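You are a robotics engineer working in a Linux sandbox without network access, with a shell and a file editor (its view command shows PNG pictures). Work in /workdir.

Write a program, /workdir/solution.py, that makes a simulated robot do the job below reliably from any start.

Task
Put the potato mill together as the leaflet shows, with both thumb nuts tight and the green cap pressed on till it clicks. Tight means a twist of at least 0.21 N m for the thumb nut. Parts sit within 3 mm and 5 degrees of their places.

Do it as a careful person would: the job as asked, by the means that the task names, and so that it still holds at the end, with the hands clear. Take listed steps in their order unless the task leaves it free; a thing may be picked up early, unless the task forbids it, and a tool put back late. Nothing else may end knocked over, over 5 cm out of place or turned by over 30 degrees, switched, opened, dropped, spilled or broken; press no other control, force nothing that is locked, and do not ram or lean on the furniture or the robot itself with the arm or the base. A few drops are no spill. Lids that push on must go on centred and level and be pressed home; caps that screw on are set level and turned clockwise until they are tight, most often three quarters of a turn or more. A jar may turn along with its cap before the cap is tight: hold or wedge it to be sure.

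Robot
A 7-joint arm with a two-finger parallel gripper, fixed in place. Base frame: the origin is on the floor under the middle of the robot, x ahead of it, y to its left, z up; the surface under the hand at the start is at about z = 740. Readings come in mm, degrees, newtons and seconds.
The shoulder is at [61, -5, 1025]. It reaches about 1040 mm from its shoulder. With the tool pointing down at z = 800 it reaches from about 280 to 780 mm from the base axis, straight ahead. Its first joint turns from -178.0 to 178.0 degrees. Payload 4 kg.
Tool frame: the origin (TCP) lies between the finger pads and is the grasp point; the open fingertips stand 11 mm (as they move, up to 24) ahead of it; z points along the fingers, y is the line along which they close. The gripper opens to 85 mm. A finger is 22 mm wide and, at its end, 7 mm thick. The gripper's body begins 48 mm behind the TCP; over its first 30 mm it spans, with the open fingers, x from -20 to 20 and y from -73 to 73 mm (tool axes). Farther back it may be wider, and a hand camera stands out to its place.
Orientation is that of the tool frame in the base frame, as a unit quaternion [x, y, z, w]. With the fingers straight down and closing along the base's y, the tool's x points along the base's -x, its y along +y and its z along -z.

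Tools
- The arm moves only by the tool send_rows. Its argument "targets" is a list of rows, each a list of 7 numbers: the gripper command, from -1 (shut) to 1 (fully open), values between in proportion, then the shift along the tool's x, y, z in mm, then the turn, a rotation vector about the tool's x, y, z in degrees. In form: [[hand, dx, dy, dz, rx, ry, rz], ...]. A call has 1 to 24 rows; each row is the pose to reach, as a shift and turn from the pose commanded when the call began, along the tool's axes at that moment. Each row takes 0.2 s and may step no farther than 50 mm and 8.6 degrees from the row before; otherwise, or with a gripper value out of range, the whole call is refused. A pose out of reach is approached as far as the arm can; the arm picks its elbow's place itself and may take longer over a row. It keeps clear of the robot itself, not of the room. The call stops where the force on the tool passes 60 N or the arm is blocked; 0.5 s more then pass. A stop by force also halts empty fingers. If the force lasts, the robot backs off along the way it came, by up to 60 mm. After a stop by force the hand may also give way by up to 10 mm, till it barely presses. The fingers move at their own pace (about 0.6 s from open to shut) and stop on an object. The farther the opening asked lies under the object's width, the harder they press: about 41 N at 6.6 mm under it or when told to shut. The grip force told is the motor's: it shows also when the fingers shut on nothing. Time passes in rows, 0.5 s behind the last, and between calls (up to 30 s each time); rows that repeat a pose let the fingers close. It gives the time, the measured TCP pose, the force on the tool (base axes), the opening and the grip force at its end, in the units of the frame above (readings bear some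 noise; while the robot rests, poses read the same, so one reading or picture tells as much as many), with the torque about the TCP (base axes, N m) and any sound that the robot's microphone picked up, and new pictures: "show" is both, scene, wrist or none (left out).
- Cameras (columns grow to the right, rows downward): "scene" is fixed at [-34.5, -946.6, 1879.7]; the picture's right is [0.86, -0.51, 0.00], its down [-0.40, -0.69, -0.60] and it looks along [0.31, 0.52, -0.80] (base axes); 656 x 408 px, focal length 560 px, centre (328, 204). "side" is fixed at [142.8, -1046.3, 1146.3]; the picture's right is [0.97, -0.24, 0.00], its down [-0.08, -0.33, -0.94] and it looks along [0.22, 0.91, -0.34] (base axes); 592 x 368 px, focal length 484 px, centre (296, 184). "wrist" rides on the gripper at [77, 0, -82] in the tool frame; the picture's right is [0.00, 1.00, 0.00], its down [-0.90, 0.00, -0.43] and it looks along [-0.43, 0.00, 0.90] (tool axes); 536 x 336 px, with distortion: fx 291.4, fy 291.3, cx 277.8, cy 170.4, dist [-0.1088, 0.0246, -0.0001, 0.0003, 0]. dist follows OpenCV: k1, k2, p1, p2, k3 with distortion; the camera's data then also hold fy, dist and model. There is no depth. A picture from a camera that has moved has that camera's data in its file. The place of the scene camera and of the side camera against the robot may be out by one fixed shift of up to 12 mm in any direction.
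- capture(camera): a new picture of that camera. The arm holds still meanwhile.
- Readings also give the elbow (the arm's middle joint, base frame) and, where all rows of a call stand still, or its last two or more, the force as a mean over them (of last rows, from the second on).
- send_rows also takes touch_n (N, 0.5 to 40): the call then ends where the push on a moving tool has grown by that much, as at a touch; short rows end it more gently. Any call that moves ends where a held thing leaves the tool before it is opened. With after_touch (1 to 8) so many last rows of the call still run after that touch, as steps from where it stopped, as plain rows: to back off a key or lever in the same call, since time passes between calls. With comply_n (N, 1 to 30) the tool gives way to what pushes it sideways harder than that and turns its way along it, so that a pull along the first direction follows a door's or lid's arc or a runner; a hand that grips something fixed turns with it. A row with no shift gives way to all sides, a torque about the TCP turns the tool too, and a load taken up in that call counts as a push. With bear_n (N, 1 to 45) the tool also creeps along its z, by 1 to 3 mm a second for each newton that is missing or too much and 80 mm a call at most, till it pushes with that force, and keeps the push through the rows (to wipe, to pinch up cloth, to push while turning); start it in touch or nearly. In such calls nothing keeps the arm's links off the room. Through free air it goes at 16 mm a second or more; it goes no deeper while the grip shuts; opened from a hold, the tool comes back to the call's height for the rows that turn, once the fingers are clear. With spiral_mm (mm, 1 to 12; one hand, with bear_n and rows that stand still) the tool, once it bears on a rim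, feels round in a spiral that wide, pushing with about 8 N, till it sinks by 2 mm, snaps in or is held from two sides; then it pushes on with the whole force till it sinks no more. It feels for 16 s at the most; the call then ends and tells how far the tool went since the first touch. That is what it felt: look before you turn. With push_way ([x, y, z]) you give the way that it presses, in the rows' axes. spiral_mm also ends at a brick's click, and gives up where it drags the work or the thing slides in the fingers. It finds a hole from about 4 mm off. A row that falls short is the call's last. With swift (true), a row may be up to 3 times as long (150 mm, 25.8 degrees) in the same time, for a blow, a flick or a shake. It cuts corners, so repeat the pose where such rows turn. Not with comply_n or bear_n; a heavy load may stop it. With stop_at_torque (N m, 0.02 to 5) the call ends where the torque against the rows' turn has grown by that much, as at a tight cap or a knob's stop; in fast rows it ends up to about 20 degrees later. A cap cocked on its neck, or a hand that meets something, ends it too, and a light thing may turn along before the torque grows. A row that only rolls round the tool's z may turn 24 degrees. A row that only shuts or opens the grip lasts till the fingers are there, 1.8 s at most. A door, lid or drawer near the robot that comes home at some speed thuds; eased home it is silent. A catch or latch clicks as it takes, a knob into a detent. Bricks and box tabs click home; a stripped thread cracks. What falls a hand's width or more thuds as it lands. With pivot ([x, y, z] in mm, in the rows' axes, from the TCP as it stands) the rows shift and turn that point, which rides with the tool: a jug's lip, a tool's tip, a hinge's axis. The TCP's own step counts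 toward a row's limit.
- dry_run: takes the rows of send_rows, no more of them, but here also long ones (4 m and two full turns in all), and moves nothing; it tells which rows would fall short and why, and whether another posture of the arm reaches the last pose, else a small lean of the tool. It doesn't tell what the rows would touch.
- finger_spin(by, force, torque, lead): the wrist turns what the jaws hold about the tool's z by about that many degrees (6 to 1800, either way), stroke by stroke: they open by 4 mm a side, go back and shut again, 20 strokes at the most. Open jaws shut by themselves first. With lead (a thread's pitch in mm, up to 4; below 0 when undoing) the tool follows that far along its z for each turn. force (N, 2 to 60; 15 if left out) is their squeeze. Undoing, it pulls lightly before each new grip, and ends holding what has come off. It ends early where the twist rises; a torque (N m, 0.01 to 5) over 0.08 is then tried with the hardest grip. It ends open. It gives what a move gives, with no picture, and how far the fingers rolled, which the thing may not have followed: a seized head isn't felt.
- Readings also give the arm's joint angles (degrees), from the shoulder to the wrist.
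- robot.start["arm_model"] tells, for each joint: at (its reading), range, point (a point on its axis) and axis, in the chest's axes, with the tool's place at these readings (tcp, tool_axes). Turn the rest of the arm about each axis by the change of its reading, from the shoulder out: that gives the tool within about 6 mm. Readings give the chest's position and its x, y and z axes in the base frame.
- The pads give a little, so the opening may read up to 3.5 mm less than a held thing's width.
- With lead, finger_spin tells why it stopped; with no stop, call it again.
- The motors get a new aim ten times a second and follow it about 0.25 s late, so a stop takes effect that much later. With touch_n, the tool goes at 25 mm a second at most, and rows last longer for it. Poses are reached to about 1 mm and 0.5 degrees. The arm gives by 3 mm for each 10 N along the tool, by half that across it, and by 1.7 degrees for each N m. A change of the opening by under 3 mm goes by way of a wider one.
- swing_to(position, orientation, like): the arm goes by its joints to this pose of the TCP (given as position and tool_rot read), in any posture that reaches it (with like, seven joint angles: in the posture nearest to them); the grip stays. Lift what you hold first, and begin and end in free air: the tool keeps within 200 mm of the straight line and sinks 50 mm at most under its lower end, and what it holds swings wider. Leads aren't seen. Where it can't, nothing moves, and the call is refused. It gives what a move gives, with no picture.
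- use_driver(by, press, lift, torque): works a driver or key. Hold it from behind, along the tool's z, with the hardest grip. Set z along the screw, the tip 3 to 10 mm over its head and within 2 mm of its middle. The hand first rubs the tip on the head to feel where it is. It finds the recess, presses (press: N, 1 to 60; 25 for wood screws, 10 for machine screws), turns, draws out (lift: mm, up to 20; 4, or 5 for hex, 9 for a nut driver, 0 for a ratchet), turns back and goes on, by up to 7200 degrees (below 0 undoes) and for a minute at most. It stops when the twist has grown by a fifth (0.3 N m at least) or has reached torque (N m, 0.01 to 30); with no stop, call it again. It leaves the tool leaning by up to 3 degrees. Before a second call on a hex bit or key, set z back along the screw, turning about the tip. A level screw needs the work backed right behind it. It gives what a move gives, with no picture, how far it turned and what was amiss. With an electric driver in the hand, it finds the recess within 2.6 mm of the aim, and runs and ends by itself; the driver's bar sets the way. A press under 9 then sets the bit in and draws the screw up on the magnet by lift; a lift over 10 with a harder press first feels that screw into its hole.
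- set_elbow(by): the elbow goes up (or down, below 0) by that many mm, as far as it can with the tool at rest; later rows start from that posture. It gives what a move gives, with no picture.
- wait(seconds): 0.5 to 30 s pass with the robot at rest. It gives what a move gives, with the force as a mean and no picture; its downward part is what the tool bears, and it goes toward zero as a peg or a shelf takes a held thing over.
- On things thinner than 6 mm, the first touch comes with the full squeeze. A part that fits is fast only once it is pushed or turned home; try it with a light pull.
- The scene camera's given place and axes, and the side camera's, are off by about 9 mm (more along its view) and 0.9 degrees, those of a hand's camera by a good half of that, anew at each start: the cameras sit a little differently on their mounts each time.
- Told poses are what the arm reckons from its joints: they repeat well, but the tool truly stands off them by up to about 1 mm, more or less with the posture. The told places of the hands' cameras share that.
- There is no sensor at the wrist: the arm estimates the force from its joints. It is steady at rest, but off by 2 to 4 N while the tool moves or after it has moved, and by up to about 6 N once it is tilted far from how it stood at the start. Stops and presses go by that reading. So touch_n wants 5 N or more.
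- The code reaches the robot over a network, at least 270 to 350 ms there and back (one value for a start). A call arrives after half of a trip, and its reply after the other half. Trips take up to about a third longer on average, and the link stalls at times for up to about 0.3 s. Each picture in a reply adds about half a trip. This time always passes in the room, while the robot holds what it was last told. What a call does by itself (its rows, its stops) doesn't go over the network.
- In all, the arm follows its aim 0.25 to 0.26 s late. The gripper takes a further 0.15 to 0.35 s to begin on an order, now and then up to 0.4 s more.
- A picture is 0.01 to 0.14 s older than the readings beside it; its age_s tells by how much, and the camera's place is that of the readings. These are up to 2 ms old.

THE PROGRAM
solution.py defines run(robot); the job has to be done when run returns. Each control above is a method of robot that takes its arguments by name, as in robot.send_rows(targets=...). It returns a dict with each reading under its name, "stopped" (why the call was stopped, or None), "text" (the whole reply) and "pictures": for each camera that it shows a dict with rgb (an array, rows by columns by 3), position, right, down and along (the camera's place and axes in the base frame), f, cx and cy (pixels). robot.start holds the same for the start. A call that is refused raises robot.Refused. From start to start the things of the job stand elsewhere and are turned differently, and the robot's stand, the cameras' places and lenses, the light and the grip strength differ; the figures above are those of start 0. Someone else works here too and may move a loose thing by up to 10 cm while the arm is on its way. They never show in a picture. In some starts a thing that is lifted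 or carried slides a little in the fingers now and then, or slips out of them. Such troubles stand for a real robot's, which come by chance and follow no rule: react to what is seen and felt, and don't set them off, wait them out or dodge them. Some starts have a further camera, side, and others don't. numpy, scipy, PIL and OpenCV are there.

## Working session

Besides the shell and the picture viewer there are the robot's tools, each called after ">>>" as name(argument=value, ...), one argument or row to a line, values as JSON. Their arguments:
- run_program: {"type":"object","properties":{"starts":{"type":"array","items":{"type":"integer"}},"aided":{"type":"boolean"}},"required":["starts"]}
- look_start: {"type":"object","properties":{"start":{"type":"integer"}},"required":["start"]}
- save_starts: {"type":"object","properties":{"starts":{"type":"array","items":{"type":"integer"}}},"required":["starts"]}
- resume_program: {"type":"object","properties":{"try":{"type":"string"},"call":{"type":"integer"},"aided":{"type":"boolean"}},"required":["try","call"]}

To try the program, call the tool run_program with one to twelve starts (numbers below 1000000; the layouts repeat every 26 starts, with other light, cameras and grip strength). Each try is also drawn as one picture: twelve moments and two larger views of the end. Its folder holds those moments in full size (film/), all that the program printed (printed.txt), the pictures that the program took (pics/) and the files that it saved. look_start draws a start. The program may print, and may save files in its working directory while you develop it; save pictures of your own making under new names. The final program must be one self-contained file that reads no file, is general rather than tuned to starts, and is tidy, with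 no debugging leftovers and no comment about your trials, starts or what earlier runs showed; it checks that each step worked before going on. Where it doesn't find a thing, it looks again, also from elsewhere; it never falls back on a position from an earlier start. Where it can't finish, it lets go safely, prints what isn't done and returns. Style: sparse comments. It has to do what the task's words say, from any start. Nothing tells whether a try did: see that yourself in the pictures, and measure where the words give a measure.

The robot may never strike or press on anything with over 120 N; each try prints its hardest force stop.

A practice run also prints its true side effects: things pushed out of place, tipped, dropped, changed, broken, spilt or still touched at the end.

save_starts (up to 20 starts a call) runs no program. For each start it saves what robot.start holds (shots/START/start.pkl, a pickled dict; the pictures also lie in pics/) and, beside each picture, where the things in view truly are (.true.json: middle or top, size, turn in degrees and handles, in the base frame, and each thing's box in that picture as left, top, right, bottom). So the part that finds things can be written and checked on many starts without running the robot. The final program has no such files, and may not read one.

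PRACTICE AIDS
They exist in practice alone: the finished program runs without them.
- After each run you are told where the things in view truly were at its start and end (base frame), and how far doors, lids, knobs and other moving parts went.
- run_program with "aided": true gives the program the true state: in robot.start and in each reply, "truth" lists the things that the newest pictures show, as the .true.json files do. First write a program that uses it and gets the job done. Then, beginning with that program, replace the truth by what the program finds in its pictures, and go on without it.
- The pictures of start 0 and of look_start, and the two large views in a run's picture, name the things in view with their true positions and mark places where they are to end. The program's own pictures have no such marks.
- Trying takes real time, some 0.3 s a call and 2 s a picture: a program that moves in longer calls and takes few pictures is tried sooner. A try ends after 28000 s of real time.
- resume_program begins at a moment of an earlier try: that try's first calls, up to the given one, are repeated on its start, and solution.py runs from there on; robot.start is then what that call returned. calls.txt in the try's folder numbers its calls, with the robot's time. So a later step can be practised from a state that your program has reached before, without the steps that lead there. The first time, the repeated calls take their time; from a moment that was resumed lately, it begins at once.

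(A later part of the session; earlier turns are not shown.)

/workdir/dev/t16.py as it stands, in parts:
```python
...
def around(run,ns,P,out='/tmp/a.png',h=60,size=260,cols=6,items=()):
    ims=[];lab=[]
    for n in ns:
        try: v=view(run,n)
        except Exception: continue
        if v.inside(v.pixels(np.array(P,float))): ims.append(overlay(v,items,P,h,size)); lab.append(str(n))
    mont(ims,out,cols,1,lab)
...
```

```bash
cd /workdir; for s in 23 19; do echo "=== $s"; grep -v '^  #' runs/026_start$s/log.txt | cut -c1-190 | tail -n +18 | head -90; done
```

```text
=== 23
clearing cap 1.7 [-189.13, 501.6, 740.0]
pick cap lean 12.0 cost 1.7 support 0.67 moved 0.3 TRUE-est [-0.7, -0.4, 0.0] c [51, 619, 749] yaw 64.0/-90 tilt 0/0.0
width 19.8 20
in hand 0.7 0.7 shift [-0.02, 1.28, -0.02] turn [0.02, -0.07, 0.0] TRUE-est [-0.4, -1.3, 0.2] c [-189, 502, 784] yaw 154.0/-0 tilt 1/0.2
===== black sleeve 55 168
plan [('black sleeve', 0, 6)] 48
pick black sleeve lean 0.0 cost 5.8 support 0.9 moved 0.69 TRUE-est [-0.9, 0.5, 0.0] c [253, 421, 770] yaw -31.0/-120 tilt 0/0.0
width 20.1 20
in hand 0.78 0.78 shift [-0.26, 1.27, -0.08] turn [0.18, 0.02, 0.0] TRUE-est [-1.6, 0.1, 0.2] c [-33, 497, 954] yaw 18.0/-71 tilt 0/0.1
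mate [465, 437] [0.84, 0.05, -0.19] [0.04, -0.02, -0.06] TRUE-est [-1.9, -0.2, 0.2] c [51, 500, 821] yaw -11.0/169 tilt 0/0.0
in hand 0.82 0.82 shift [-0.05, 0.09, 0.21] turn [0.07, -0.05, -0.0] TRUE-est [-1.9, -0.0, 0.8] c [-41, 518, 944] yaw 18.0/-71 tilt 0/0.1
mate [871, 816] [-0.07, -0.08, -0.15] [0.02, -0.04, 0.0] TRUE-est [-1.8, -0.1, 0.3] c [51, 500, 821] yaw -11.0/169 tilt 0/0.1
down left -0.35 rise 144.0 [0.16, 0.01] [-0.7, -1.2, 0.8]
placed 0.86 [-0.97, 0.09, 0.0] TRUE-est [-1.6, -1.0, 0.4] c [-42, 517, 788] yaw 21.0/-71 tilt 0/0.1
===== black sleeve 78 214
plan [('black sleeve', 12, 7)] 48
pick black sleeve lean 12.0 cost 7.34 support 0.84 moved 0.51 TRUE-est [-1.1, -1.3, 0.0] c [369, 660, 770] yaw -110.0/-60 tilt 0/0.0
width 20.1 20
in hand 0.74 0.74 shift [-0.29, 1.08, -0.2] turn [0.23, -0.02, 0.05] TRUE-est [-1.7, -0.6, 0.6] c [152, 461, 954] yaw -121.0/-71 tilt 1/0.4
mate [398, 383] [-0.51, -0.2, -0.47] [-0.08, 0.09, -0.01] TRUE-est [-1.4, 0.0, 0.8] c [51, 500, 821] yaw -11.0/169 tilt 0/0.0
in hand 0.79 0.79 shift [-0.14, 0.06, 0.11] turn [0.23, -0.0, 0.05] TRUE-est [-1.8, -0.7, 0.3] c [143, 482, 944] yaw -122.0/-71 tilt 1/0.4
mate [718, 695] [-0.08, -0.08, -0.13] [-0.07, -0.01, 0.05] TRUE-est [-1.3, -0.0, 0.9] c [51, 500, 821] yaw -11.0/169 tilt 0/0.1
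down left -0.52 rise 144.0 [0.21, 0.09] [-0.8, -0.1, 1.3]
placed 0.7 [-0.04, 0.21, 0.0] TRUE-est [-1.7, -0.6, 1.0] c [143, 482, 788] yaw -126.0/-71 tilt 0/0.1
===== bowl 100 258
plan [('bowl', 0, 1)] 0
pick bowl lean 0.0 cost 1.18 support 0.15 moved 1.29 TRUE-est [-30.9, 52.4, 0.0] c [-281, 434, 766] yaw -132.0/-60 tilt 0/0.0
TROUBLE it is not where it was
base now [0.0, 0.0, 0.0] TRUE-est [-1.3, -0.0, 0.9] c [51, 500, 821] yaw -11.0/169 tilt 0/0.1
lead bowl [-288.2, 431.48, 797.52] TRUE-est [7.2, 2.5, -31.5] c [-281, 434, 766] yaw -132.0/-7 tilt 0/158.9
base now [0.0, 0.0, 0.0] TRUE-est [-1.3, -0.0, 0.9] c [51, 500, 821] yaw -11.0/169 tilt 0/0.1
found bowl [20.63, 0.58] TRUE-est [8.8, -2.6, -29.3] c [-281, 434, 766] yaw -132.0/5 tilt 0/151.5
base now [0.0, 0.0, 0.0] TRUE-est [-1.3, -0.0, 0.9] c [51, 500, 821] yaw -11.0/169 tilt 0/0.1
found bowl [19.46, 0.58] TRUE-est [9.3, -4.5, -28.7] c [-281, 434, 766] yaw -132.0/-0 tilt 0/147.6
FAILED no grip was found for it 131 324
real 889.43 cpu 124.57 sim 329.7
=== 19
===== black sleeve 20 44
plan [('black sleeve', 0, 6)] 48
pick black sleeve lean 0.0 cost 5.98 support 0.89 moved 0.86 TRUE-est [0.8, 1.1, 0.0] c [300, 669, 770] yaw -14.0/-135 tilt 0/0.0
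width 19.2 20
DROP black sleeve 3 6
TROUBLE it slipped out of the fingers
base now [0.13, -0.17, 0.0] TRUE-est [0.6, 1.1, 0.0] c [196, 533, 821] yaw -4.0/176 tilt 0/0.0
seated? [0.09, -0.01, 0.14] 0.1
perched? -7.74 0.26 TRUE-est [20.0, 29.7, -34.9] c [112, 578, 767] yaw 72.0/-93 tilt 90/4.2
found black sleeve [32.22, 0.87] TRUE-est [0.3, 0.9, -0.7] c [112, 578, 767] yaw 72.0/72 tilt 90/90.0
base now [0.01, 0.02, 0.0] TRUE-est [0.6, 1.1, 0.0] c [196, 533, 821] yaw -4.0/176 tilt 0/0.0
found black sleeve [33.44, 0.88] TRUE-est [0.7, 0.5, -0.7] c [112, 578, 767] yaw 72.0/72 tilt 90/90.0
plan [('black sleeve', 12, 6)] 48
pick black sleeve lean 12.0 cost 6.42 support 0.87 moved 0.43 TRUE-est [0.6, 1.1, 0.0] c [170, 682, 770] yaw -94.0/-105 tilt 0/0.0
width 19.6 20
in hand 0.64 0.64 shift [-0.16, 0.68, 0.19] turn [0.14, -0.14, 0.03] TRUE-est [0.1, 1.3, -0.0] c [101, 517, 954] yaw -82.0/-94 tilt 1/0.4
mate [425, 379] [0.04, 0.05, -0.28] [0.06, 0.05, 0.06] TRUE-est [0.5, 1.1, 0.3] c [196, 533, 821] yaw -4.0/176 tilt 0/0.1
in hand 0.67 0.67 shift [-0.09, -0.11, 0.14] turn [0.21, -0.05, 0.05] TRUE-est [0.4, 1.3, 0.5] c [102, 539, 944] yaw -82.0/-93 tilt 0/0.4
mate [773, 714] [0.05, -0.03, -0.02] [-0.02, -0.06, -0.02] TRUE-est [0.5, 1.1, 0.3] c [196, 533, 821] yaw -4.0/176 tilt 0/0.0
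down left 0.11 rise 144.0 [-0.23, 0.18] [-1.6, 2.1, 1.9]
placed 0.84 [-0.2, 0.15, 0.0] TRUE-est [0.6, 1.1, 0.3] c [102, 539, 788] yaw -67.0/-94 tilt 0/0.0
===== black sleeve 68 175
plan [('black sleeve', 54, 31)] 0
pick black sleeve lean 54 cost 30.91 support 0.87 moved 1.59 TRUE-est [1.4, -0.8, -0.7] c [112, 578, 767] yaw 72.0/-154 tilt 90/90.0
width 18.4 20
DROP black sleeve 8 11
TROUBLE it slipped out of the fingers
base now [0.0, 0.03, 0.0] TRUE-est [0.5, 1.1, 0.3] c [196, 533, 821] yaw -4.0/176 tilt 0/0.0
found black sleeve [18.22, 0.86] TRUE-est [0.6, 0.6, 4.6] c [185, 505, 772] yaw -2.0/157 tilt 81/90.0
base now [-0.44, 0.18, 0.0] TRUE-est [0.9, 0.9, 0.3] c [196, 533, 821] yaw -4.0/176 tilt 0/0.0
found black sleeve [31.79, 0.82] TRUE-est [1.3, 0.9, 1.2] c [185, 505, 772] yaw -2.0/157 tilt 81/97.6
plan [('black sleeve', -45, 17)] 0
pick black sleeve lean -45 cost 17.36 support 0.77 moved 0.63 TRUE-est [0.8, 1.2, 1.2] c [185, 505, 772] yaw -2.0/-109 tilt 81/82.4
width 18.4 20
in hand 0.92 0.92 shift [0.12, 0.29, -0.1] turn [0.16, 0.12, -0.16] TRUE-est [0.1, 0.7, 0.2] c [23, 729, 1144] yaw -13.0/90 tilt 104/106.2
mate [0, 0] [0.0, 0.0, 0.0] [0.0, 0.0, 0.0] TRUE-est [0.9, 0.9, 0.3] c [196, 533, 821] yaw -4.0/176 tilt 0/0.0
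in hand 0.85 0.85 shift [0.07, -0.02, -0.02] turn [0.12, 0.11, -0.12] TRUE-est [0.1, 0.4, 0.0] c [50, 722, 1125] yaw 0.0/78 tilt 99/100.8
mate [0, 0] [0.0, 0.0, 0.0] [0.0, 0.0, 0.0] TRUE-est [0.9, 0.9, 0.3] c [196, 533, 821] yaw -4.0/176 tilt 0/0.0
down left 230.32 rise 144.0 [-121.62, 82.95] [0.2, 1.4, 0.4]
in hand 0.86 0.86 shift [-0.05, 0.22, 0.01] turn [0.06, 0.12, -0.06] TRUE-est [-0.1, 1.1, 0.0] c [159, 635, 924] yaw 98.0/-35 tilt 60/62.7
mate [235, 217] [0.79, -0.22, 0.03] [0.05, -0.05, 0.11] TRUE-est [0.2, 1.2, 0.3] c [196, 533, 821] yaw -4.0/177 tilt 0/0.1
down left 114.13 rise 144.0 [-95.03, 54.31] [1.3, 4.2, -0.2]
felt 34.33 [-95.43, 54.31] [-0.4, 2.3, 1.0]
in hand 0.84 0.84 shift [-0.01, 0.09, 0.09] turn [-0.04, 0.11, 0.04] TRUE-est [-0.0, 1.2, -0.2] c [180, 610, 908] yaw 102.0/-40 tilt 52/54.5
mate [505, 476] [0.01, -0.12, 0.13] [0.07, -0.04, -0.12] TRUE-est [0.3, 1.4, 0.1] c [196, 533, 821] yaw -4.0/176 tilt 0/0.2
down left 106.51 rise 144.0 [-66.03, 32.21] [1.2, 1.9, 0.4]
felt 26.71 [-65.93, 32.51] [-2.9, 1.1, 0.9]
in hand 0.9 0.9 shift [0.07, 0.13, 0.03] turn [-0.01, 0.11, 0.01] TRUE-est [0.1, 0.8, -0.2] c [210, 584, 903] yaw 100.0/-47 tilt 46/47.8
mate [791, 722] [-0.03, 0.33, 0.27] [0.04, -0.02, -0.07] TRUE-est [0.3, 1.2, -0.1] c [196, 533, 821] yaw -4.0/176 tilt 0/0.2
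down left 104.23 rise 144.0 [-56.68, 23.28] [-1.3, 0.9, 1.9]
felt 23.73 [-56.68, 22.38] [-3.2, 1.9, 1.0]
TROUBLE it does not go on
in hand 0.84 0.84 shift [0.07, 0.06, -0.09] turn [-0.04, 0.09, 0.04] TRUE-est [0.5, 2.2, 0.9] c [184, 505, 806] yaw 0.0/-110 tilt 80/82.2
base now [-0.4, -0.1, 0.0] TRUE-est [0.7, 1.3, -0.1] c [196, 533, 821] yaw -4.0/176 tilt 0/0.2
plan [('black sleeve', -45, 17)] 0
pick black sleeve lean -45 cost 17.43 support 0.8 moved 0.25 TRUE-est [1.0, 1.8, 1.2] c [184, 506, 772] yaw -3.0/-109 tilt 81/82.4
width 18.4 20
in hand 0.61 0.78 shift [1.16, 0.86, 2.09] turn [0.13, 0.15, -0.13] TRUE-est [-1.3, 1.0, 0.6] c [307, 515, 952] yaw 124.0/-34 tilt 2/0.2
mate [40, 36] [0.52, 0.74, -0.14] [-0.01, 0.02, 0.31] TRUE-est [0.2, 0.5, 0.0] c [196, 533, 821] yaw -4.0/177 tilt 0/0.2
in hand 0.81 0.81 shift [-0.02, -0.04, 0.26] turn [0.06, 0.18, -0.06] TRUE-est [-1.1, 1.3, 1.2] c [289, 529, 945] yaw 124.0/-33 tilt 2/0.3
mate [95, 79] [0.13, -0.12, -0.09] [-0.03, 0.03, -0.04] TRUE-est [-0.0, 0.6, 0.1] c [196, 533, 821] yaw -4.0/177 tilt 0/0.2
down left 0.75 rise 144.0 [2.11, -1.09] [4.3, -6.6, 4.2]
placed 0.9 [-1.35, 0.78, 0.0] TRUE-est [0.4, -0.4, 0.0] c [290, 527, 788] yaw 123.0/-33 tilt 0/0.2
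===== bowl 280 579
plan [('bowl', 0, 1)] 0
pick bowl lean 0.0 cost 1.16 support 0.63 moved 0.91 TRUE-est [-0.1, 1.2, 0.0] c [-111, 379, 766] yaw 122.0/-73 tilt 0/0.0
width 5.2 3
DROP bowl 5 8
TROUBLE it slipped out of the fingers
base now [-0.74, -0.72, 0.0] TRUE-est [0.7, 1.3, 0.1] c [196, 533, 821] yaw -4.0/176 tilt 0/0.2
found bowl [53.75, 0.67] TRUE-est [0.0, 1.3, 0.7] c [38, 441, 776] yaw 58.0/0 tilt 15/14.8
found thumb nut [26.2, 0.83] TRUE-est [0.6, 0.7, -0.5] c [316, 335, 747] yaw -1.0/0 tilt 0/0.0
base now [0.06, 0.04, 0.0] TRUE-est [0.7, 1.3, 0.1] c [196, 533, 821] yaw -4.0/176 tilt 0/0.2
found bowl [55.24, 0.73] TRUE-est [0.3, 1.3, 0.7] c [38, 441, 776] yaw 58.0/0 tilt 15/14.8
base now [0.04, 0.01, 0.0] TRUE-est [0.6, 1.3, 0.1] c [196, 533, 821] yaw -4.0/176 tilt 0/0.2
found thumb nut [25.71, 0.82] TRUE-est [0.5, 0.6, -0.5] c [316, 335, 747] yaw -1.0/0 tilt 0/0.0
plan [('bowl', 0, 1)] 0
pick bowl lean 0.0 cost 1.0 support 0.61 moved 1.07 TRUE-est [-0.1, 0.3, 0.7] c [38, 441, 776] yaw 58.0/-46 tilt 15/14.8
width 5.2 3
in hand 0.57 0.57 shift [0.13, 0.21, 0.13] turn [-0.2, 0.04, 0.07] TRUE-est [1.3, 2.3, -1.1] c [196, 534, 949] yaw -67.0/-169 tilt 1/0.2
mate [251, 240] [-0.39, -0.59, -0.44] [0.05, 0.01, -0.04] TRUE-est [1.0, 1.9, 0.5] c [196, 533, 821] yaw -4.0/176 tilt 0/0.2
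in hand 0.57 0.57 shift [0.2, -0.09, 0.21] turn [0.21, 0.04, 0.08] TRUE-est [1.1, 3.0, -0.7] c [197, 534, 801] yaw -66.0/-168 tilt 1/0.4
mate [228, 208] [-0.02, -0.57, -0.24] [-0.01, 0.04, 0.07] TRUE-est [1.0, 2.5, 0.8] c [196, 533, 821] yaw -4.0/176 tilt 0/0.2
down left 1.55 rise 8 [-0.02, 0.06] [-0.1, 2.7, 0.1]
placed 0.7 [0.4, 0.16, 0.0] TRUE-est [0.6, 1.2, 0.8] c [196, 532, 784] yaw -67.0/-169 tilt 0/0.2
===== hopper 338 705
plan [('hopper', 12, 7)] 0
pick hopper lean 12.0 cost 6.58 support 0.75 moved 1.53 TRUE-est [0.8, 0.5, 0.0] c [-162, 620, 766] yaw 136.0/-44 tilt 0/0.0
width 4.4 3
DROP hopper 17 20
```

```bash
cd /workdir; cat dev/hook.py dev/state.py dev/t16.py dev/t3.py dev/sub.py dev/cover.py; ls runs/026_start23 | head -30; ls runs | tail -15
```

```text
# ---- development hooks
import pickle, time, os
_log=open('log.txt','a',buffering=1)
def log(*a):
    print(*[np.round(x,2).tolist() if isinstance(x,(np.ndarray,float)) else x for x in a],file=_log)
class Spy:
    def __init__(s,r):
        s.r=r; s.start=r.start; s.Refused=r.Refused; s.n=0; s.truth=list(r.start.get('truth',[])); s.last=r.start; s.shots=0; s.t0=time.time()
    def __getattr__(s,name):
        def call(**k):
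            s.n+=1
            try: o=getattr(s.r,name)(**k)
            except s.Refused as e:
                log(f'  #{s.n} {name} REFUSED',str(e)[:200]); raise
            if 'truth' in o and o.get('pictures'):
                s.truth=o['truth']+[t for t in s.truth if s.n<45 and not any(t['name']==u['name'] and t['centre']==u['centre'] for u in o['truth'])]
            if name=='capture':
                p=o['pictures'][k['camera']]
                p=dict(p,rgb=np.asarray(p['rgb'],np.uint8)); pickle.dump(dict(pic=p,o={a:b for a,b in s.last.items() if a not in('pictures','truth','text')},truth=o.get('truth')),open(f'p{s.n:04d}.pkl','wb'))
                log(f'  #{s.n} capture',k['camera'])
            elif name!='dry_run':
                s.last=o
                extra=[l for l in o['text'].split('\n') if not l.startswith(('time_s','position','tool_rot','force','wrist_t','gripper_','joint a','elbow','chest','mean f','joints allow','stopped in'))]
                kk={a:b for a,b in k.items() if a not in('targets','show','position','orientation','like')}
                if 'targets' in k: kk['n']=len(k['targets']); kk['to']=np.round(k['targets'][-1],1).tolist()
                log(f'  #{s.n} {name}',kk,'t',round(o['time_s'],1),'p',np.round(o['position'],1).tolist(),'F',np.round(o['force'],0).astype(int).tolist(),'w',o['gripper_width'],'q',np.round(o['joint angles']).astype(int).tolist(),o['stopped'] or '',' | '.join(extra)[:400])
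            return o
        return call
from lay import *
def load_state(f):
    s=pickle.load(open(f,'rb')); job=Job.__new__(Job); job.steps=leaflet_steps(); K={k.name:k for k in KINDS.values()}; job.things=[]
    for n,T,pl in s['things']:
        job.things.append(Thing(K[n],T)); job.things[-1].placed=pl
    for st,i in zip(job.steps,s['steps']): st.thing=job.things[i]
    outlines(job,s); return job
def last(run): return sorted(glob.glob(f'/workdir/runs/{run}/state*.pkl'))[-1]
def why(thing,room,n=8):
    kind=thing.kind; starts=[thing.T@F@S for F in kind.flips for S in kind.turns]; cl=room.near(thing.T[:3,3]); out=[]
    for g in kind.grips:
        for S in starts:
            T=S@g.T
            if T[2,2]<-.55 and abs(T[2,1])<.45:
                out.append((round(hand_gap(T,g.open,cl,60),1),round(strain(T),1),standoff(T),posture(shifted(T,35*Z)) is not None,round(float(g.lean)),g.open,round(room.overhang(T)),round(bearing(T[:3,0]))))
    ok=[o for o in out if o[1]<99]; print(len(out),'reachable',len(ok))
    for o in sorted(ok,key=lambda o:-o[0])[:n]: print('  ',*o)
from t6 import *
def around(run,ns,P,out='/tmp/a.png',h=60,size=260,cols=6,items=()):
    ims=[];lab=[]
    for n in ns:
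        try: v=view(run,n)
        except Exception: continue
        if v.inside(v.pixels(np.array(P,float))): ims.append(overlay(v,items,P,h,size)); lab.append(str(n))
    mont(ims,out,cols,1,lab)
def judged(S,thing,views,things,h=32,out=380):
    ims=[]
    for v in views:
        P,n,uv,w=v.match(thing.shape,thing.T,2,thing.neighbours(things)); px=v.pixels(apply(thing.T,P))
        near=abs(((px-uv)*n).sum(1))<1.1; tint=v.sample(grown(S.tinted(v,thing.kind),7),uv)
        im=overlay(v,[],thing.middle(),h,out); u=v.pixels(thing.middle()); s=out/2/h
        for p,a,b,c in zip(px,near,w,tint):
            q=(p-u)*s+out/2; cv2.circle(im,(int(q[0]),int(q[1])),2,(0,0,255) if b==0 else (255,0,0) if not a else (0,255,255) if c<.5 else (0,200,0),-1)
        ims.append(im)
    return ims
from data import *
def view(run,n):
    v=load(f'/workdir/runs/{run}/p{n:04d}.pkl',np.load(f'/workdir/runs/{run}/mount.npy')); v.tool=shifted(v.tool,(v.told@inv(CAMERA))[:3,3]-v.tool[:3,3]); v.blockers=[(fingers(v.width),v.tool)]; return v
if __name__=='__main__':
  ims=[]
  for n in (170,173):
    v=view('013_start2',n); tr=[t for t in v.truth if 'spindle' in t['name']][0]; print(tr, v.tool.round(2))
    y=v.tool[:3,1]; c=np.array(tr['centre'])-[2,-1.3,0]
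    for a in (0,7,-7):
        R=turn(a*y)@rz(tr['yaw']); T=pose(c-R@[0,0,47.5],R)
        T2=fit(SPINDLE.shape,T,[v],[2,2,2,1,1,1],(3,2,1.2)); print(a,share(v.support(SPINDLE.shape,T2)),angle(T2[:3,2],Z),(T2-T)[:3,3].round(1))
        ims.append(overlay(v,[(SPINDLE.shape,T2)],c,70,400))
  cv2.imwrite('/tmp/a.png',np.vstack([np.hstack(ims[:3]),np.hstack(ims[3:])]))
def sub(p,*pairs):
    s=open(p).read()
    for a,b in pairs:
        assert s.count(a)==1,(p,s.count(a),a)
        s=s.replace(a,b)
    open(p,'w').write(s)
def swap(p,start,end,new):
    s=open(p).read(); a=s.index(start); b=s.index(end,a) if end else len(s); open(p,'w').write(s[:a]+new+s[b:])
# where may a dropped part lie, and is there a plan for it?
from state import *
from scipy.spatial import cKDTree
def cases(seed,n):
    rng=np.random.default_rng(seed); runs=sorted(glob.glob('/workdir/runs/02[345]*')); out=[]
    while len(out)<n:
        r=runs[rng.integers(len(runs))]; F=sorted(glob.glob(r+'/state*.pkl')); f=F[rng.integers(len(F))]; job=load_state(f); step=next((s for s in job.steps if not s.thing),None)
        if step is None or step.kind in (BOWL,HOPPER,BRIDGE) or not job.loose(step.kind): continue
        k=step.kind; t=job.loose(k)[0]; job.things=[x for x in job.things if x.kind is not k or x.placed]; base=job.one(BASE)
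        seat=(base.T@step.seat)[:3,3]; p=t.middle()+(seat-t.middle())*min(1,rng.uniform(0,1.3))+rng.normal(0,35,3)
        tilt=rng.choice([90]*4+[0]) if k in (BLACK,CREAM,COLLAR) else rng.choice(k.rests)
        way=rz(rng.uniform(0,360))@X; roll=rng.uniform(0,120)*(tilt%180!=0); yaw=bearing(way)+rng.normal(0,20)
        tree=cKDTree(np.vstack([x.cloud() for x in job.things])); loc=apply(inv(base.T),p)
        placed=[x.kind for x in job.things if x.placed]; z=TABLE; where='table'
        if SIEVE in placed and norm(loc[:2])<69: z=TABLE+85; where='hopper'; p=base.T[:3,3]+unit((p-base.T[:3,3])*[1,1,0])*rng.uniform(20,38); roll=0
        elif abs(loc[0])<112 and abs(loc[1])<65: z=TABLE+18; where='plate'
        def free(p):
            T=k.lying(np.r_[p[:2],z],tilt,yaw); C=apply(T,k.shape.cloud); C=C[C[:,2]>z+3.2]
            return tree.query(C)[0].min()>3
        if not free(p): continue
        for _ in range(int(roll/2)):
            q=p+2*way; loc=apply(inv(base.T),q)
            if where=='plate' and not(abs(loc[0])<115 and abs(loc[1])<68): z=TABLE; where='table'; p=q+12*way; break
            if not free(q): break
            p=q
        if not free(p) or where=='table' and abs(loc[0])<112 and abs(loc[1])<65: continue
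        n_=Thing(k,k.lying(np.r_[p[:2],z],tilt,yaw)); job.things.append(n_); out.append((f,job,step,n_,where,tilt))
    return out
if __name__=='__main__':
    bad=0; C=cases(int(sys.argv[1]),int(sys.argv[2]))
    for i,(f,job,step,t,where,tilt) in enumerate(C):
        if len(sys.argv)>3 and str(i) not in sys.argv[3:]: continue
        t0=time.time(); h=hemmed(t,job.room(t))
        if h>40: print(i,f[14:-4],t.kind.name,where,tilt,apply(inv(job.one(BASE).T),t.middle()).round(),round(h,1),round(time.time()-t0),flush=True); bad+=h>99
    print('bad',bad,len(C),collections.Counter(c[4] for c in C))
calls.txt
film
film.png
log.txt
mount.npy
p0008.pkl
p0010.pkl
p0012.pkl
p0014.pkl
p0016.pkl
p0018.pkl
p0020.pkl
p0022.pkl
p0024.pkl
p0026.pkl
p0028.pkl
p0030.pkl
p0032.pkl
p0036.pkl
p0038.pkl
p0042.pkl
p0050.pkl
p0060.pkl
p0068.pkl
p0070.pkl
p0078.pkl
p0083.pkl
p0090.pkl
p0092.pkl
p0100.pkl
025_start51
025_start7
025_start8
026_start1
026_start12
026_start13
026_start14
026_start16
026_start17
026_start19
026_start20
026_start23
026_start3
026_start5
026_start9
```

```bash
cd /workdir; grep -n -A32 "pick black sleeve lean -45 cost 17.36" runs/026_start19/log.txt | cut -c1-330; echo; grep -v '^  #' runs/026_start19/log.txt | cut -c1-190 | tail -n +107 | head -70
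```

```text
155:pick black sleeve lean -45 cost 17.36 support 0.77 moved 0.63 TRUE-est [0.8, 1.2, 1.2] c [185, 505, 772] yaw -2.0/-109 tilt 81/82.4
156-  #106 send_rows {'touch_n': 14, 'n': 8, 'to': [-0.2, -0.6, 0.7, 32.9, 0.1, -0.2, 0.2]} t 272.2 p [164.4, 456.4, 815.6] F [0, 2, 2] w 34.0 q [71, 36, -17, 136, -35, -34, 22]  
157-  #107 send_rows {'touch_n': 9, 'n': 9, 'to': [-0.2, 0.5, -0.1, 28.2, -0.4, 0.0, 0.0]} t 274.9 p [171.0, 473.0, 793.2] F [2, 0, 0] w 34.0 q [71, 41, -16, 134, -35, -36, 22]  
158-  #108 send_rows {'n': 1, 'to': [-1.0, 0.0, 0.0, 0.0, 0.0, 0.0, 0.0]} t 276.3 p [171.2, 472.9, 793.2] F [2, 0, 1] w 18.4 q [71, 41, -16, 134, -35, -36, 22]  
159-width 18.4 20
160-  #109 send_rows {'n': 5, 'to': [-1.0, 21.2, 0.4, -27.8, 0.0, 0.0, 0.0]} t 278.2 p [170.6, 472.6, 828.7] F [-1, 0, 1] w 18.4 q [73, 34, -14, 133, -40, -28, 26]  
161-  #110 send_rows {'n': 6, 'to': [-1.0, 71.1, 1.6, -93.3, 0.0, 0.0, 0.0]} t 281.5 p [171.0, 472.6, 945.5] F [0, 0, -2] w 18.4 q [52, 19, -39, 125, -97, -24, 86]  
162-  #111 send_rows {'n': 3, 'to': [-1.0, 21.5, 0.5, -28.2, 0.0, 0.0, 0.0]} t 283.0 p [171.2, 472.6, 981.2] F [-1, 2, 0] w 18.4 q [46, 15, -45, 122, -114, -26, 104]  
163-  #112 send_rows {'n': 3, 'to': [-1.0, 27.2, 0.7, -35.7, 0.0, 0.0, 0.0]} t 284.7 p [170.6, 472.4, 1026.0] F [-1, 1, 2] w 18.4 q [36, 11, -55, 116, -132, -30, 122]  
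164-  #113 swing_to REFUSED it found no way there; nothing moved
165-  #114 send_rows {'n': 9, 'to': [-1.0, 231.9, -144.6, -21.6, 25.2, 31.2, -22.0]} t 287.8 p [105.4, 688.2, 1182.2] F [1, 1, 1] w 18.4 q [40, 27, -55, 96, -108, -3, 134]  
166-  #115 send_rows {'n': 7, 'to': [-1.0, -27.9, -93.8, 40.9, 28.5, -4.2, -28.2]} t 290.1 p [42.5, 696.7, 1151.2] F [0, 1, 1] w 18.4 q [42, 74, -116, 85, -88, -55, 176]  out of reach, approached as far as the arm can: row 5 (row 5: joint 7 at its end (1 is at the shoulder); short by 19.0 mm and 7.0 degrees)
167-  #116 send_rows {'n': 9, 'to': [-1.0, -195.0, -22.1, -16.7, 29.6, -42.7, -26.4]} t 291.1 p [42.5, 696.5, 1151.5] F [-1, 2, 1] w 18.4 q [42, 74, -116, 86, -88, -55, 176]  out of reach, approached as far as the arm can: row 1 (row 1: joint 7 at its end (1 is at the shoulder); short by 25.0 mm and 7.0 degrees)
168-  #117 send_rows {'n': 16, 'to': [-1.0, -234.1, 86.9, -198.3, 16.8, -103.0, -23.0]} t 292.2 p [43.6, 695.3, 1150.6] F [0, 0, 1] w 18.4 q [42, 74, -118, 86, -86, -58, 175]  out of reach, approached as far as the arm can: row 1 (row 1: joint 7 at its end (1 is at the shoulder); short by 20.0 mm and 7.0 degrees)
169-  #118 send_rows {'n': 16, 'to': [-1.0, -291.4, 73.7, -164.0, 17.1, -102.4, -23.3]} t 293.2 p [45.8, 694.4, 1150.2] F [0, 1, -1] w 18.4 q [41, 73, -115, 86, -89, -56, 175]  out of reach, approached as far as the arm can: row 1 (row 1: joint 7 at its end (1 is at the shoulder); short by 21.0 mm and 7.0 degrees)
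170-  #119 capture wrist
171-in hand 0.92 0.92 shift [0.12, 0.29, -0.1] turn [0.16, 0.12, -0.16] TRUE-est [0.1, 0.7, 0.2] c [23, 729, 1144] yaw -13.0/90 tilt 104/106.2
172-mate [0, 0] [0.0, 0.0, 0.0] [0.0, 0.0, 0.0] TRUE-est [0.9, 0.9, 0.3] c [196, 533, 821] yaw -4.0/176 tilt 0/0.0
173-  #120 send_rows {'n': 22, 'to': [-1.0, -226.0, 50.2, -110.6, 12.8, -80.4, -18.5]} t 295.1 p [47.2, 693.8, 1149.0] F [-1, 3, 0] w 18.4 q [41, 73, -115, 86, -89, -56, 176]  out of reach, approached as far as the arm can: row 1 (row 1: joint 7 at its end (1 is at the shoulder); short by 9.0 mm and 3.0 degrees)
174-  #121 send_rows {'n': 22, 'to': [-1.0, -225.7, 48.4, -108.4, 13.0, -80.0, -18.4]} t 296.1 p [48.8, 693.5, 1148.1] F [-1, 3, 0] w 18.4 q [41, 72, -115, 85, -90, -57, 175]  out of reach, approached as far as the arm can: row 1 (row 1: joint 7 at its end (1 is at the shoulder); short by 9.0 mm and 3.0 degrees)
175-  #122 send_rows {'n': 22, 'to': [-1.0, -234.0, 51.1, -108.8, 13.2, -82.4, -19.4]} t 297.3 p [51.0, 692.6, 1146.5] F [0, 1, -1] w 18.4 q [41, 72, -115, 85, -90, -56, 176]  out of reach, approached as far as the arm can: row 1 (row 1: joint 7 at its end (1 is at the shoulder); short by 9.0 mm and 3.0 degrees)
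176-  #123 send_rows {'n': 22, 'to': [-1.0, -232.1, 50.3, -107.7, 13.3, -82.3, -19.5]} t 298.3 p [53.0, 692.0, 1145.7] F [0, 0, 0] w 18.4 q [41, 73, -116, 85, -89, -58, 175]  out of reach, approached as far as the arm can: row 1 (row 1: joint 7 at its end (1 is at the shoulder); short by 10.0 mm and 3.0 degrees)
177-  #124 send_rows {'n': 22, 'to': [-1.0, -231.9, 50.6, -103.9, 13.0, -81.7, -19.8]} t 299.4 p [55.0, 691.6, 1143.8] F [0, 0, 0] w 18.4 q [41, 72, -116, 85, -90, -59, 176]  out of reach, approached as far as the arm can: row 1 (row 1: joint 7 at its end (1 is at the shoulder); short by 9.0 mm and 3.0 degrees)
178-  #125 send_rows {'n': 22, 'to': [-1.0, -231.0, 49.7, -101.0, 12.7, -81.2, -19.7]} t 300.4 p [57.2, 690.6, 1142.8] F [-1, 0, 2] w 18.4 q [41, 72, -115, 85, -89, -59, 175]  out of reach, approached as far as the arm can: row 1 (row 1: joint 7 at its end (1 is at the shoulder); short by 9.0 mm and 3.0 degrees)
179-  #126 send_rows {'n': 22, 'to': [-1.0, -229.2, 50.5, -99.4, 12.9, -81.1, -20.2]} t 301.6 p [59.0, 689.8, 1141.7] F [0, 0, 2] w 18.4 q [41, 72, -115, 85, -90, -59, 176]  out of reach, approached as far as the arm can: row 1 (row 1: joint 7 at its end (1 is at the shoulder); short by 9.0 mm and 3.0 degrees)
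180-  #127 send_rows {'n': 22, 'to': [-1.0, -237.7, 51.5, -99.6, 13.1, -83.6, -20.9]} t 302.6 p [61.2, 689.8, 1139.8] F [-1, 0, 2] w 18.4 q [41, 72, -116, 85, -89, -60, 175]  out of reach, approached as far as the arm can: row 1 (row 1: joint 7 at its end (1 is at the shoulder); short by 9.0 mm and 4.0 degrees)
181-  #128 send_rows {'n': 22, 'to': [-1.0, -236.7, 51.0, -96.5, 13.4, -83.0, -21.4]} t 303.7 p [63.5, 688.8, 1138.8] F [0, -1, 1] w 18.4 q [41, 72, -116, 85, -90, -60, 175]  out of reach, approached as far as the arm can: row 1 (row 1: joint 7 at its end (1 is at the shoulder); short by 9.0 mm and 4.0 degrees)
182-  #129 send_rows {'n': 22, 'to': [-1.0, -234.9, 50.9, -95.0, 12.8, -82.9, -21.3]} t 304.8 p [65.3, 688.0, 1138.1] F [0, 0, 1] w 18.4 q [41, 72, -116, 84, -89, -62, 175]  out of reach, approached as far as the arm can: row 1 (row 1: joint 7 at its end (1 is at the shoulder); short by 9.0 mm and 4.0 degrees)
183-  #130 send_rows {'n': 22, 'to': [-1.0, -234.7, 51.3, -90.8, 12.6, -82.3, -21.6]} t 305.8 p [68.3, 687.5, 1136.5] F [0, 1, 0] w 18.4 q [41, 73, -116, 84, -89, -62, 175]  out of reach, approached as far as the arm can: row 1 (row 1: joint 7 at its end (1 is at the shoulder); short by 9.0 mm and 3.0 degrees)
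184-  #131 send_rows {'n': 22, 'to': [-1.0, -232.2, 50.2, -90.1, 12.6, -82.2, -21.7]} t 306.9 p [70.5, 687.3, 1134.8] F [0, 2, 2] w 18.4 q [41, 72, -116, 84, -90, -63, 176]  out of reach, approached as far as the arm can: row 1 (row 1: joint 7 at its end (1 is at the shoulder); short by 9.0 mm and 3.0 degrees)
185-  #132 capture wrist
186-in hand 0.85 0.85 shift [0.07, -0.02, -0.02] turn [0.12, 0.11, -0.12] TRUE-est [0.1, 0.4, 0.0] c [50, 722, 1125] yaw 0.0/78 tilt 99/100.8
187-mate [0, 0] [0.0, 0.0, 0.0] [0.0, 0.0, 0.0] TRUE-est [0.9, 0.9, 0.3] c [196, 533, 821] yaw -4.0/176 tilt 0/0.0

DROP hopper 17 20
TROUBLE it slipped out of the fingers
base now [0.31, 1.27, 0.0] TRUE-est [0.7, 1.2, 0.8] c [196, 533, 821] yaw -4.0/176 tilt 0/0.2
seated? [-0.0, 0.11, -0.45] 0.15
perched? -88.72 0.11 TRUE-est [-13.5, -113.1, -90.6] c [182, 436, 779] yaw -26.0/-167 tilt 16/42.0
base now [-0.05, 0.24, 0.0] TRUE-est [0.7, 1.0, 0.8] c [196, 533, 821] yaw -4.0/176 tilt 0/0.2
found hopper [113.94, 0.75] TRUE-est [1.0, 0.2, 0.6] c [182, 436, 779] yaw -26.0/154 tilt 16/15.9
base now [-0.06, -0.11, 0.0] TRUE-est [0.8, 1.1, 0.8] c [196, 533, 821] yaw -4.0/176 tilt 0/0.2
found hopper [152.31, 0.84] TRUE-est [1.1, 0.6, 0.6] c [182, 436, 779] yaw -26.0/154 tilt 16/15.9
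plan [('hopper', 0, 3)] 0
pick hopper lean 0.0 cost 2.76 support 0.72 moved 1.19 TRUE-est [2.2, 0.1, 0.6] c [182, 436, 779] yaw -26.0/154 tilt 16/15.9
width 4.8 3
in hand 0.86 0.86 shift [0.03, -0.72, 0.25] turn [0.91, 0.19, -0.11] TRUE-est [1.2, -0.0, -0.3] c [196, 532, 949] yaw 177.0/-3 tilt 0/0.6
mate [137, 117] [0.19, 0.13, 0.28] [-0.17, -0.05, -0.08] TRUE-est [0.6, 0.7, 0.5] c [196, 533, 821] yaw -4.0/176 tilt 0/0.1
in hand 0.83 0.83 shift [-0.13, 0.09, 0.02] turn [-0.04, -0.05, -0.01] TRUE-est [0.5, 0.3, -0.3] c [196, 533, 940] yaw 176.0/-4 tilt 0/0.3
mate [281, 246] [0.1, -0.02, 0.3] [-0.11, -0.02, 0.02] TRUE-est [0.6, 0.6, 0.2] c [196, 533, 821] yaw -4.0/176 tilt 0/0.1
down left 1.34 rise 84.0 [-0.65, -0.43] [-3.0, 1.7, 1.9]
placed 0.55 [0.35, 0.78, 0.0] TRUE-est [0.6, -2.0, 1.2] c [196, 531, 845] yaw 176.0/-3 tilt 4/0.1
===== sieve disc 413 894
plan [('sieve disc', 0, 4)] 0
pick sieve disc lean 0.0 cost 3.8 support 0.8 moved 0.12 TRUE-est [0.8, 0.9, -0.5] c [425, 392, 749] yaw -4.0/-136 tilt 0/0.0
width 0.0 22
TROUBLE the grip missed it
base now [-0.96, -0.45, 0.0] TRUE-est [1.5, 1.0, 0.2] c [196, 533, 821] yaw -4.0/177 tilt 0/0.1
found sieve disc [40.37, 0.77] TRUE-est [1.0, 0.3, -0.5] c [377, 372, 749] yaw -4.0/0 tilt 0/0.0
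base now [0.24, 0.3, 0.0] TRUE-est [1.3, 0.7, 0.2] c [196, 533, 821] yaw -4.0/176 tilt 0/0.1
found sieve disc [56.82, 0.83] TRUE-est [0.4, 0.3, -0.5] c [377, 372, 749] yaw -4.0/0 tilt 0/0.0
plan [('sieve disc', 0, 4)] 0
pick sieve disc lean 0.0 cost 3.8 support 0.8 moved 0.55 TRUE-est [0.5, 0.9, -0.5] c [377, 372, 749] yaw -4.0/-135 tilt 0/0.0
width 22.0 22
DROP sieve disc 2 5
TROUBLE it slipped out of the fingers
base now [0.0, 0.0, 0.0] TRUE-est [1.3, 0.7, 0.2] c [196, 533, 821] yaw -4.0/176 tilt 0/0.1
seated? [0.16, -0.55, 1.02] 0.28
perched? -13.63 0.27 TRUE-est [88.0, -72.1, -66.6] c [283, 458, 767] yaw 15.0/-84 tilt 0/2.3
found sieve disc [48.45, 0.85] TRUE-est [0.6, 0.4, -0.3] c [283, 458, 767] yaw 15.0/0 tilt 0/0.0
base now [0.0, 0.0, 0.0] TRUE-est [1.3, 0.7, 0.2] c [196, 533, 821] yaw -4.0/176 tilt 0/0.1
found sieve disc [57.62, 0.83] TRUE-est [0.7, 0.5, -0.3] c [283, 458, 767] yaw 15.0/0 tilt 0/0.0
plan [('sieve disc', -24, 8), ('sieve disc', 0, 4)] 0
pick sieve disc lean -24.0 cost 8.27 support 0.79 moved 1.47 TRUE-est [2.1, 0.6, -0.3] c [283, 458, 767] yaw 15.0/150 tilt 0/0.0
width 22.0 22
in hand 0.73 0.73 shift [0.86, 1.05, 1.43] turn [-0.06, -0.1, 0.03] TRUE-est [0.3, 1.4, 0.3] c [-120, 481, 783] yaw 115.0/-105 tilt 1/0.1
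plan [('sieve disc', 0, 4)] 0
pick sieve disc lean 0.0 cost 4.12 support 0.71 moved 1.69 TRUE-est [0.4, 0.9, -0.5] c [-123, 482, 749] yaw 116.0/-45 tilt 0/0.0
width 20.4 22
in hand 0.75 0.75 shift [-0.14, 1.04, -0.31] turn [-0.03, 0.11, 0.0] TRUE-est [0.6, 1.5, 0.4] c [196, 533, 934] yaw 66.0/-94 tilt 0/0.3
mate [201, 158] [0.8, -0.65, 0.14] [0.02, 0.11, 0.14] TRUE-est [0.3, 1.4, 0.1] c [196, 533, 821] yaw -4.0/176 tilt 0/0.1
in hand 0.64 0.64 shift [0.04, 0.15, -0.17] turn [-0.05, -0.03, -0.0] TRUE-est [0.3, 0.7, 0.7] c [196, 533, 851] yaw 66.0/-94 tilt 0/0.3
mate [333, 255] [0.1, 0.09, -0.21] [-0.01, -0.01, -0.02] TRUE-est [0.2, 1.3, 0.3] c [196, 533, 821] yaw -4.0/176 tilt 0/0.1
down left 1.1 rise 8 [0.01, 1.16] [0.1, 1.4, 3.2]
placed 0.59 [-0.3, -0.62, 0.0] TRUE-est [0.5, 2.3, 0.8] c [196, 534, 832] yaw 65.0/-94 tilt 3/0.1
===== spindle 507 1093
plan [('spindle', 0, 0)] 0
pick spindle lean 0.0 cost 0.3 support 0.78 moved 0.54 TRUE-est [1.8, 1.0, 0.5] c [465, 532, 798] yaw -111.0/69 tilt 0/0.0
width 12.0 12
in hand 0.74 0.74 shift [-0.14, 0.42, -0.26] turn [0.65, -0.01, -1.22] TRUE-est [0.3, 0.6, -0.6] c [196, 533, 941] yaw -1.0/178 tilt 1/1.1
mate [164, 116] [0.29, 0.86, 0.0] [0.0, 0.0, 0.0] TRUE-est [0.3, 1.5, 0.8] c [196, 534, 832] yaw 65.0/-94 tilt 3/0.1
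in hand 0.83 0.83 shift [-0.02, 0.14, -0.15] turn [0.02, -0.08, -0.3] TRUE-est [-0.2, -0.4, -1.0] c [196, 533, 899] yaw -3.0/177 tilt 0/0.1
mate [260, 166] [-0.12, -0.17, 0.0] [0.0, 0.0, 0.0] TRUE-est [0.4, 1.6, 0.8] c [196, 534, 832] yaw 65.0/-94 tilt 3/0.1
down left 1.66 rise 16.0 [0.13, 0.28] [0.2, 1.7, 2.3]
placed 0.64 [-0.04, -1.33, 0.0] TRUE-est [0.3, -1.2, 0.8] c [196, 530, 873] yaw -3.0/176 tilt 4/0.1
===== cream sleeve 531 1140
plan [('cream sleeve', 0, 4)] 0
pick cream sleeve lean 0.0 cost 3.64 support 0.87 moved 0.92 TRUE-est [1.1, 1.0, 0.0] c [572, 428, 766] yaw -105.0/-165 tilt 0/0.0
width 19.2 20
in hand 0.85 0.85 shift [-0.26, 1.02, -0.43] turn [0.02, 0.15, 0.0] TRUE-est [0.9, 2.2, -0.1] c [81, 534, 949] yaw -108.0/-169 tilt 0/0.4
mate [106, 84] [-0.47, -0.41, 0.06] [0.08, -0.12, 0.01] TRUE-est [0.9, 1.8, 0.2] c [196, 533, 821] yaw -4.0/176 tilt 0/0.1
in hand 0.84 0.84 shift [-0.04, 0.15, 0.05] turn [-0.14, 0.04, 0.0] TRUE-est [1.4, 2.0, -0.1] c [103, 539, 939] yaw -107.0/-169 tilt 0/0.3
mate [155, 141] [0.06, 0.08, -0.22] [0.05, -0.03, -0.04] TRUE-est [0.9, 1.8, 0.4] c [196, 533, 821] yaw -4.0/176 tilt 0/0.1
down left 1.64 rise 76.0 [-0.03, -0.54] [-0.3, 0.8, 3.0]
```

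```bash
cd /workdir; tail -45 runs/026_start23/log.txt | cut -c1-220; export OMP_NUM_THREADS=1 OPENBLAS_NUM_THREADS=1; cat > /tmp/x.py <<'E'
import sys; sys.path.insert(0,'/workdir/dev')
from t16 import *
around('026_start23',range(100,132),[-281,434,766],h=110,size=300,cols=5)
E
python /tmp/x.py
```

```text
placed 0.7 [-0.04, 0.21, 0.0] TRUE-est [-1.7, -0.6, 1.0] c [143, 482, 788] yaw -126.0/-71 tilt 0/0.1
===== bowl 100 258
plan [('bowl', 0, 1)] 0
  #101 send_rows {'n': 1, 'to': [-0.5, 0.0, 0.0, 0.0, 0.0, 0.0, 0.0]} t 260.0 p [146.9, 467.1, 927.7] F [-1, 0, -1] w 20.1 q [72, 23, -5, 102, -6, 45, 38]  
  #102 send_rows {'n': 3, 'to': [-0.5, 9.9, 0.3, -47.2, 0.0, 0.0, 0.0]} t 261.5 p [147.6, 466.9, 976.7] F [-1, 0, 0] w 20.1 q [73, 19, -3, 98, -7, 53, 37]  
  #103 swing_to {} t 264.9 p [-191.9, 415.1, 976.1] F [1, 0, 0] w 20.1 q [95, 32, -35, 83, 11, 70, -9]  
  #104 send_rows {'n': 5, 'to': [-0.5, 0.1, 15.2, 116.6, -0.0, 0.1, 0.1]} t 266.9 p [-191.4, 415.4, 858.3] F [-2, -1, 1] w 20.1 q [97, 40, -31, 93, 15, 52, -11]  
  #105 capture wrist
pick bowl lean 0.0 cost 1.18 support 0.15 moved 1.29 TRUE-est [-30.9, 52.4, 0.0] c [-281, 434, 766] yaw -132.0/-60 tilt 0/0.0
TROUBLE it is not where it was
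  #106 send_rows {'n': 1, 'to': [-1.0, 0.0, 0.0, 0.0, 0.0, 0.0, 0.0]} t 268.9 p [-191.3, 415.4, 858.2] F [-2, 0, 1] w 0.0 q [97, 40, -31, 94, 15, 52, -12]  
  #107 send_rows {'n': 3, 'to': [-1.0, 0.0, -4.8, -37.5, 0.0, 0.0, 0.0]} t 270.4 p [-191.6, 415.4, 896.6] F [-1, -2, 0] w 0.0 q [96, 37, -32, 91, 14, 57, -11]  
  #108 swing_to {} t 275.4 p [-233.7, 347.7, 990.9] F [0, -1, 0] w 0.0 q [76, 28, -62, 101, 13, 51, 65]  
  #109 capture wrist
  #110 swing_to {} t 278.6 p [-216.6, 373.6, 1004.0] F [-4, 0, -1] w 0.0 q [67, 26, -64, 104, 9, 44, 36]  
  #111 capture wrist
  #112 swing_to {} t 283.2 p [-138.8, 405.7, 988.8] F [-1, -2, 0] w 0.0 q [90, 15, -4, 113, -47, 49, 66]  
  #113 capture wrist
base now [0.0, 0.0, 0.0] TRUE-est [-1.3, -0.0, 0.9] c [51, 500, 821] yaw -11.0/169 tilt 0/0.1
lead bowl [-288.2, 431.48, 797.52] TRUE-est [7.2, 2.5, -31.5] c [-281, 434, 766] yaw -132.0/-7 tilt 0/158.9
  #114 send_rows {'n': 1, 'to': [-1.0, 0.0, 0.0, 0.0, 0.0, 0.0, 0.0]} t 286.0 p [-139.0, 405.6, 988.6] F [-1, -1, 0] w 0.0 q [90, 15, -4, 113, -47, 49, 66]  
  #115 swing_to {} t 290.5 p [-285.5, 477.9, 967.7] F [-1, -1, -1] w 0.0 q [96, 46, -47, 68, 20, 69, 9]  
  #116 capture wrist
  #117 send_rows {'n': 4, 'to': [-1.0, -70.2, -34.3, 8.1, -7.6, 16.2, -12.0]} t 292.8 p [-249.9, 409.6, 952.7] F [-1, 2, -1] w 0.0 q [75, 34, -63, 107, 34, 32, 5]  
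  #118 capture wrist
  #119 swing_to {} t 299.2 p [-269.5, 331.3, 985.2] F [-1, -1, 0] w 0.0 q [92, 44, -80, 91, 48, 79, 98]  
  #120 capture wrist
  #121 swing_to {} t 305.7 p [-259.1, 413.7, 1104.4] F [-1, 0, -2] w 0.0 q [73, 30, -76, 85, 28, 62, 3]  
  #122 capture wrist
base now [0.0, 0.0, 0.0] TRUE-est [-1.3, -0.0, 0.9] c [51, 500, 821] yaw -11.0/169 tilt 0/0.1
found bowl [20.63, 0.58] TRUE-est [8.8, -2.6, -29.3] c [-281, 434, 766] yaw -132.0/5 tilt 0/151.5
  #123 send_rows {'n': 1, 'to': [-1.0, 0.0, 0.0, 0.0, 0.0, 0.0, 0.0]} t 310.4 p [-259.1, 413.5, 1104.2] F [-1, -1, -2] w 0.0 q [73, 30, -76, 85, 28, 62, 3]  
  #124 swing_to {} t 312.8 p [-286.6, 482.4, 967.4] F [-2, -1, 2] w 0.0 q [96, 46, -48, 67, 22, 70, 6]  
  #125 capture wrist
  #126 send_rows {'n': 5, 'to': [-1.0, -28.1, -64.1, 11.1, -11.9, 3.3, -22.1]} t 315.3 p [-303.7, 414.1, 962.8] F [0, 1, 0] w 0.0 q [99, 35, -51, 90, 34, 53, 7]  
  #127 capture wrist
  #128 swing_to {} t 320.6 p [-254.4, 333.9, 981.5] F [-1, -2, -2] w 0.0 q [77, 36, -78, 104, 39, 55, 80]  
  #129 capture wrist
  #130 swing_to {} t 324.4 p [-257.4, 428.1, 1104.5] F [0, -1, 0] w 0.0 q [81, 26, -55, 79, 7, 64, 36]  
  #131 capture wrist
base now [0.0, 0.0, 0.0] TRUE-est [-1.3, -0.0, 0.9] c [51, 500, 821] yaw -11.0/169 tilt 0/0.1
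found bowl [19.46, 0.58] TRUE-est [9.3, -4.5, -28.7] c [-281, 434, 766] yaw -132.0/-0 tilt 0/147.6
FAILED no grip was found for it 131 324
  #132 send_rows {'n': 2, 'to': [-1.0, 0.0, 0.0, 0.0, 0.0, 0.0, 0.0]} t 329.7 p [-257.4, 427.9, 1104.2] F [-1, -1, 0] w 0.0 q [81, 26, -55, 79, 7, 64, 36]  
real 889.43 cpu 124.57 sim 329.7
```

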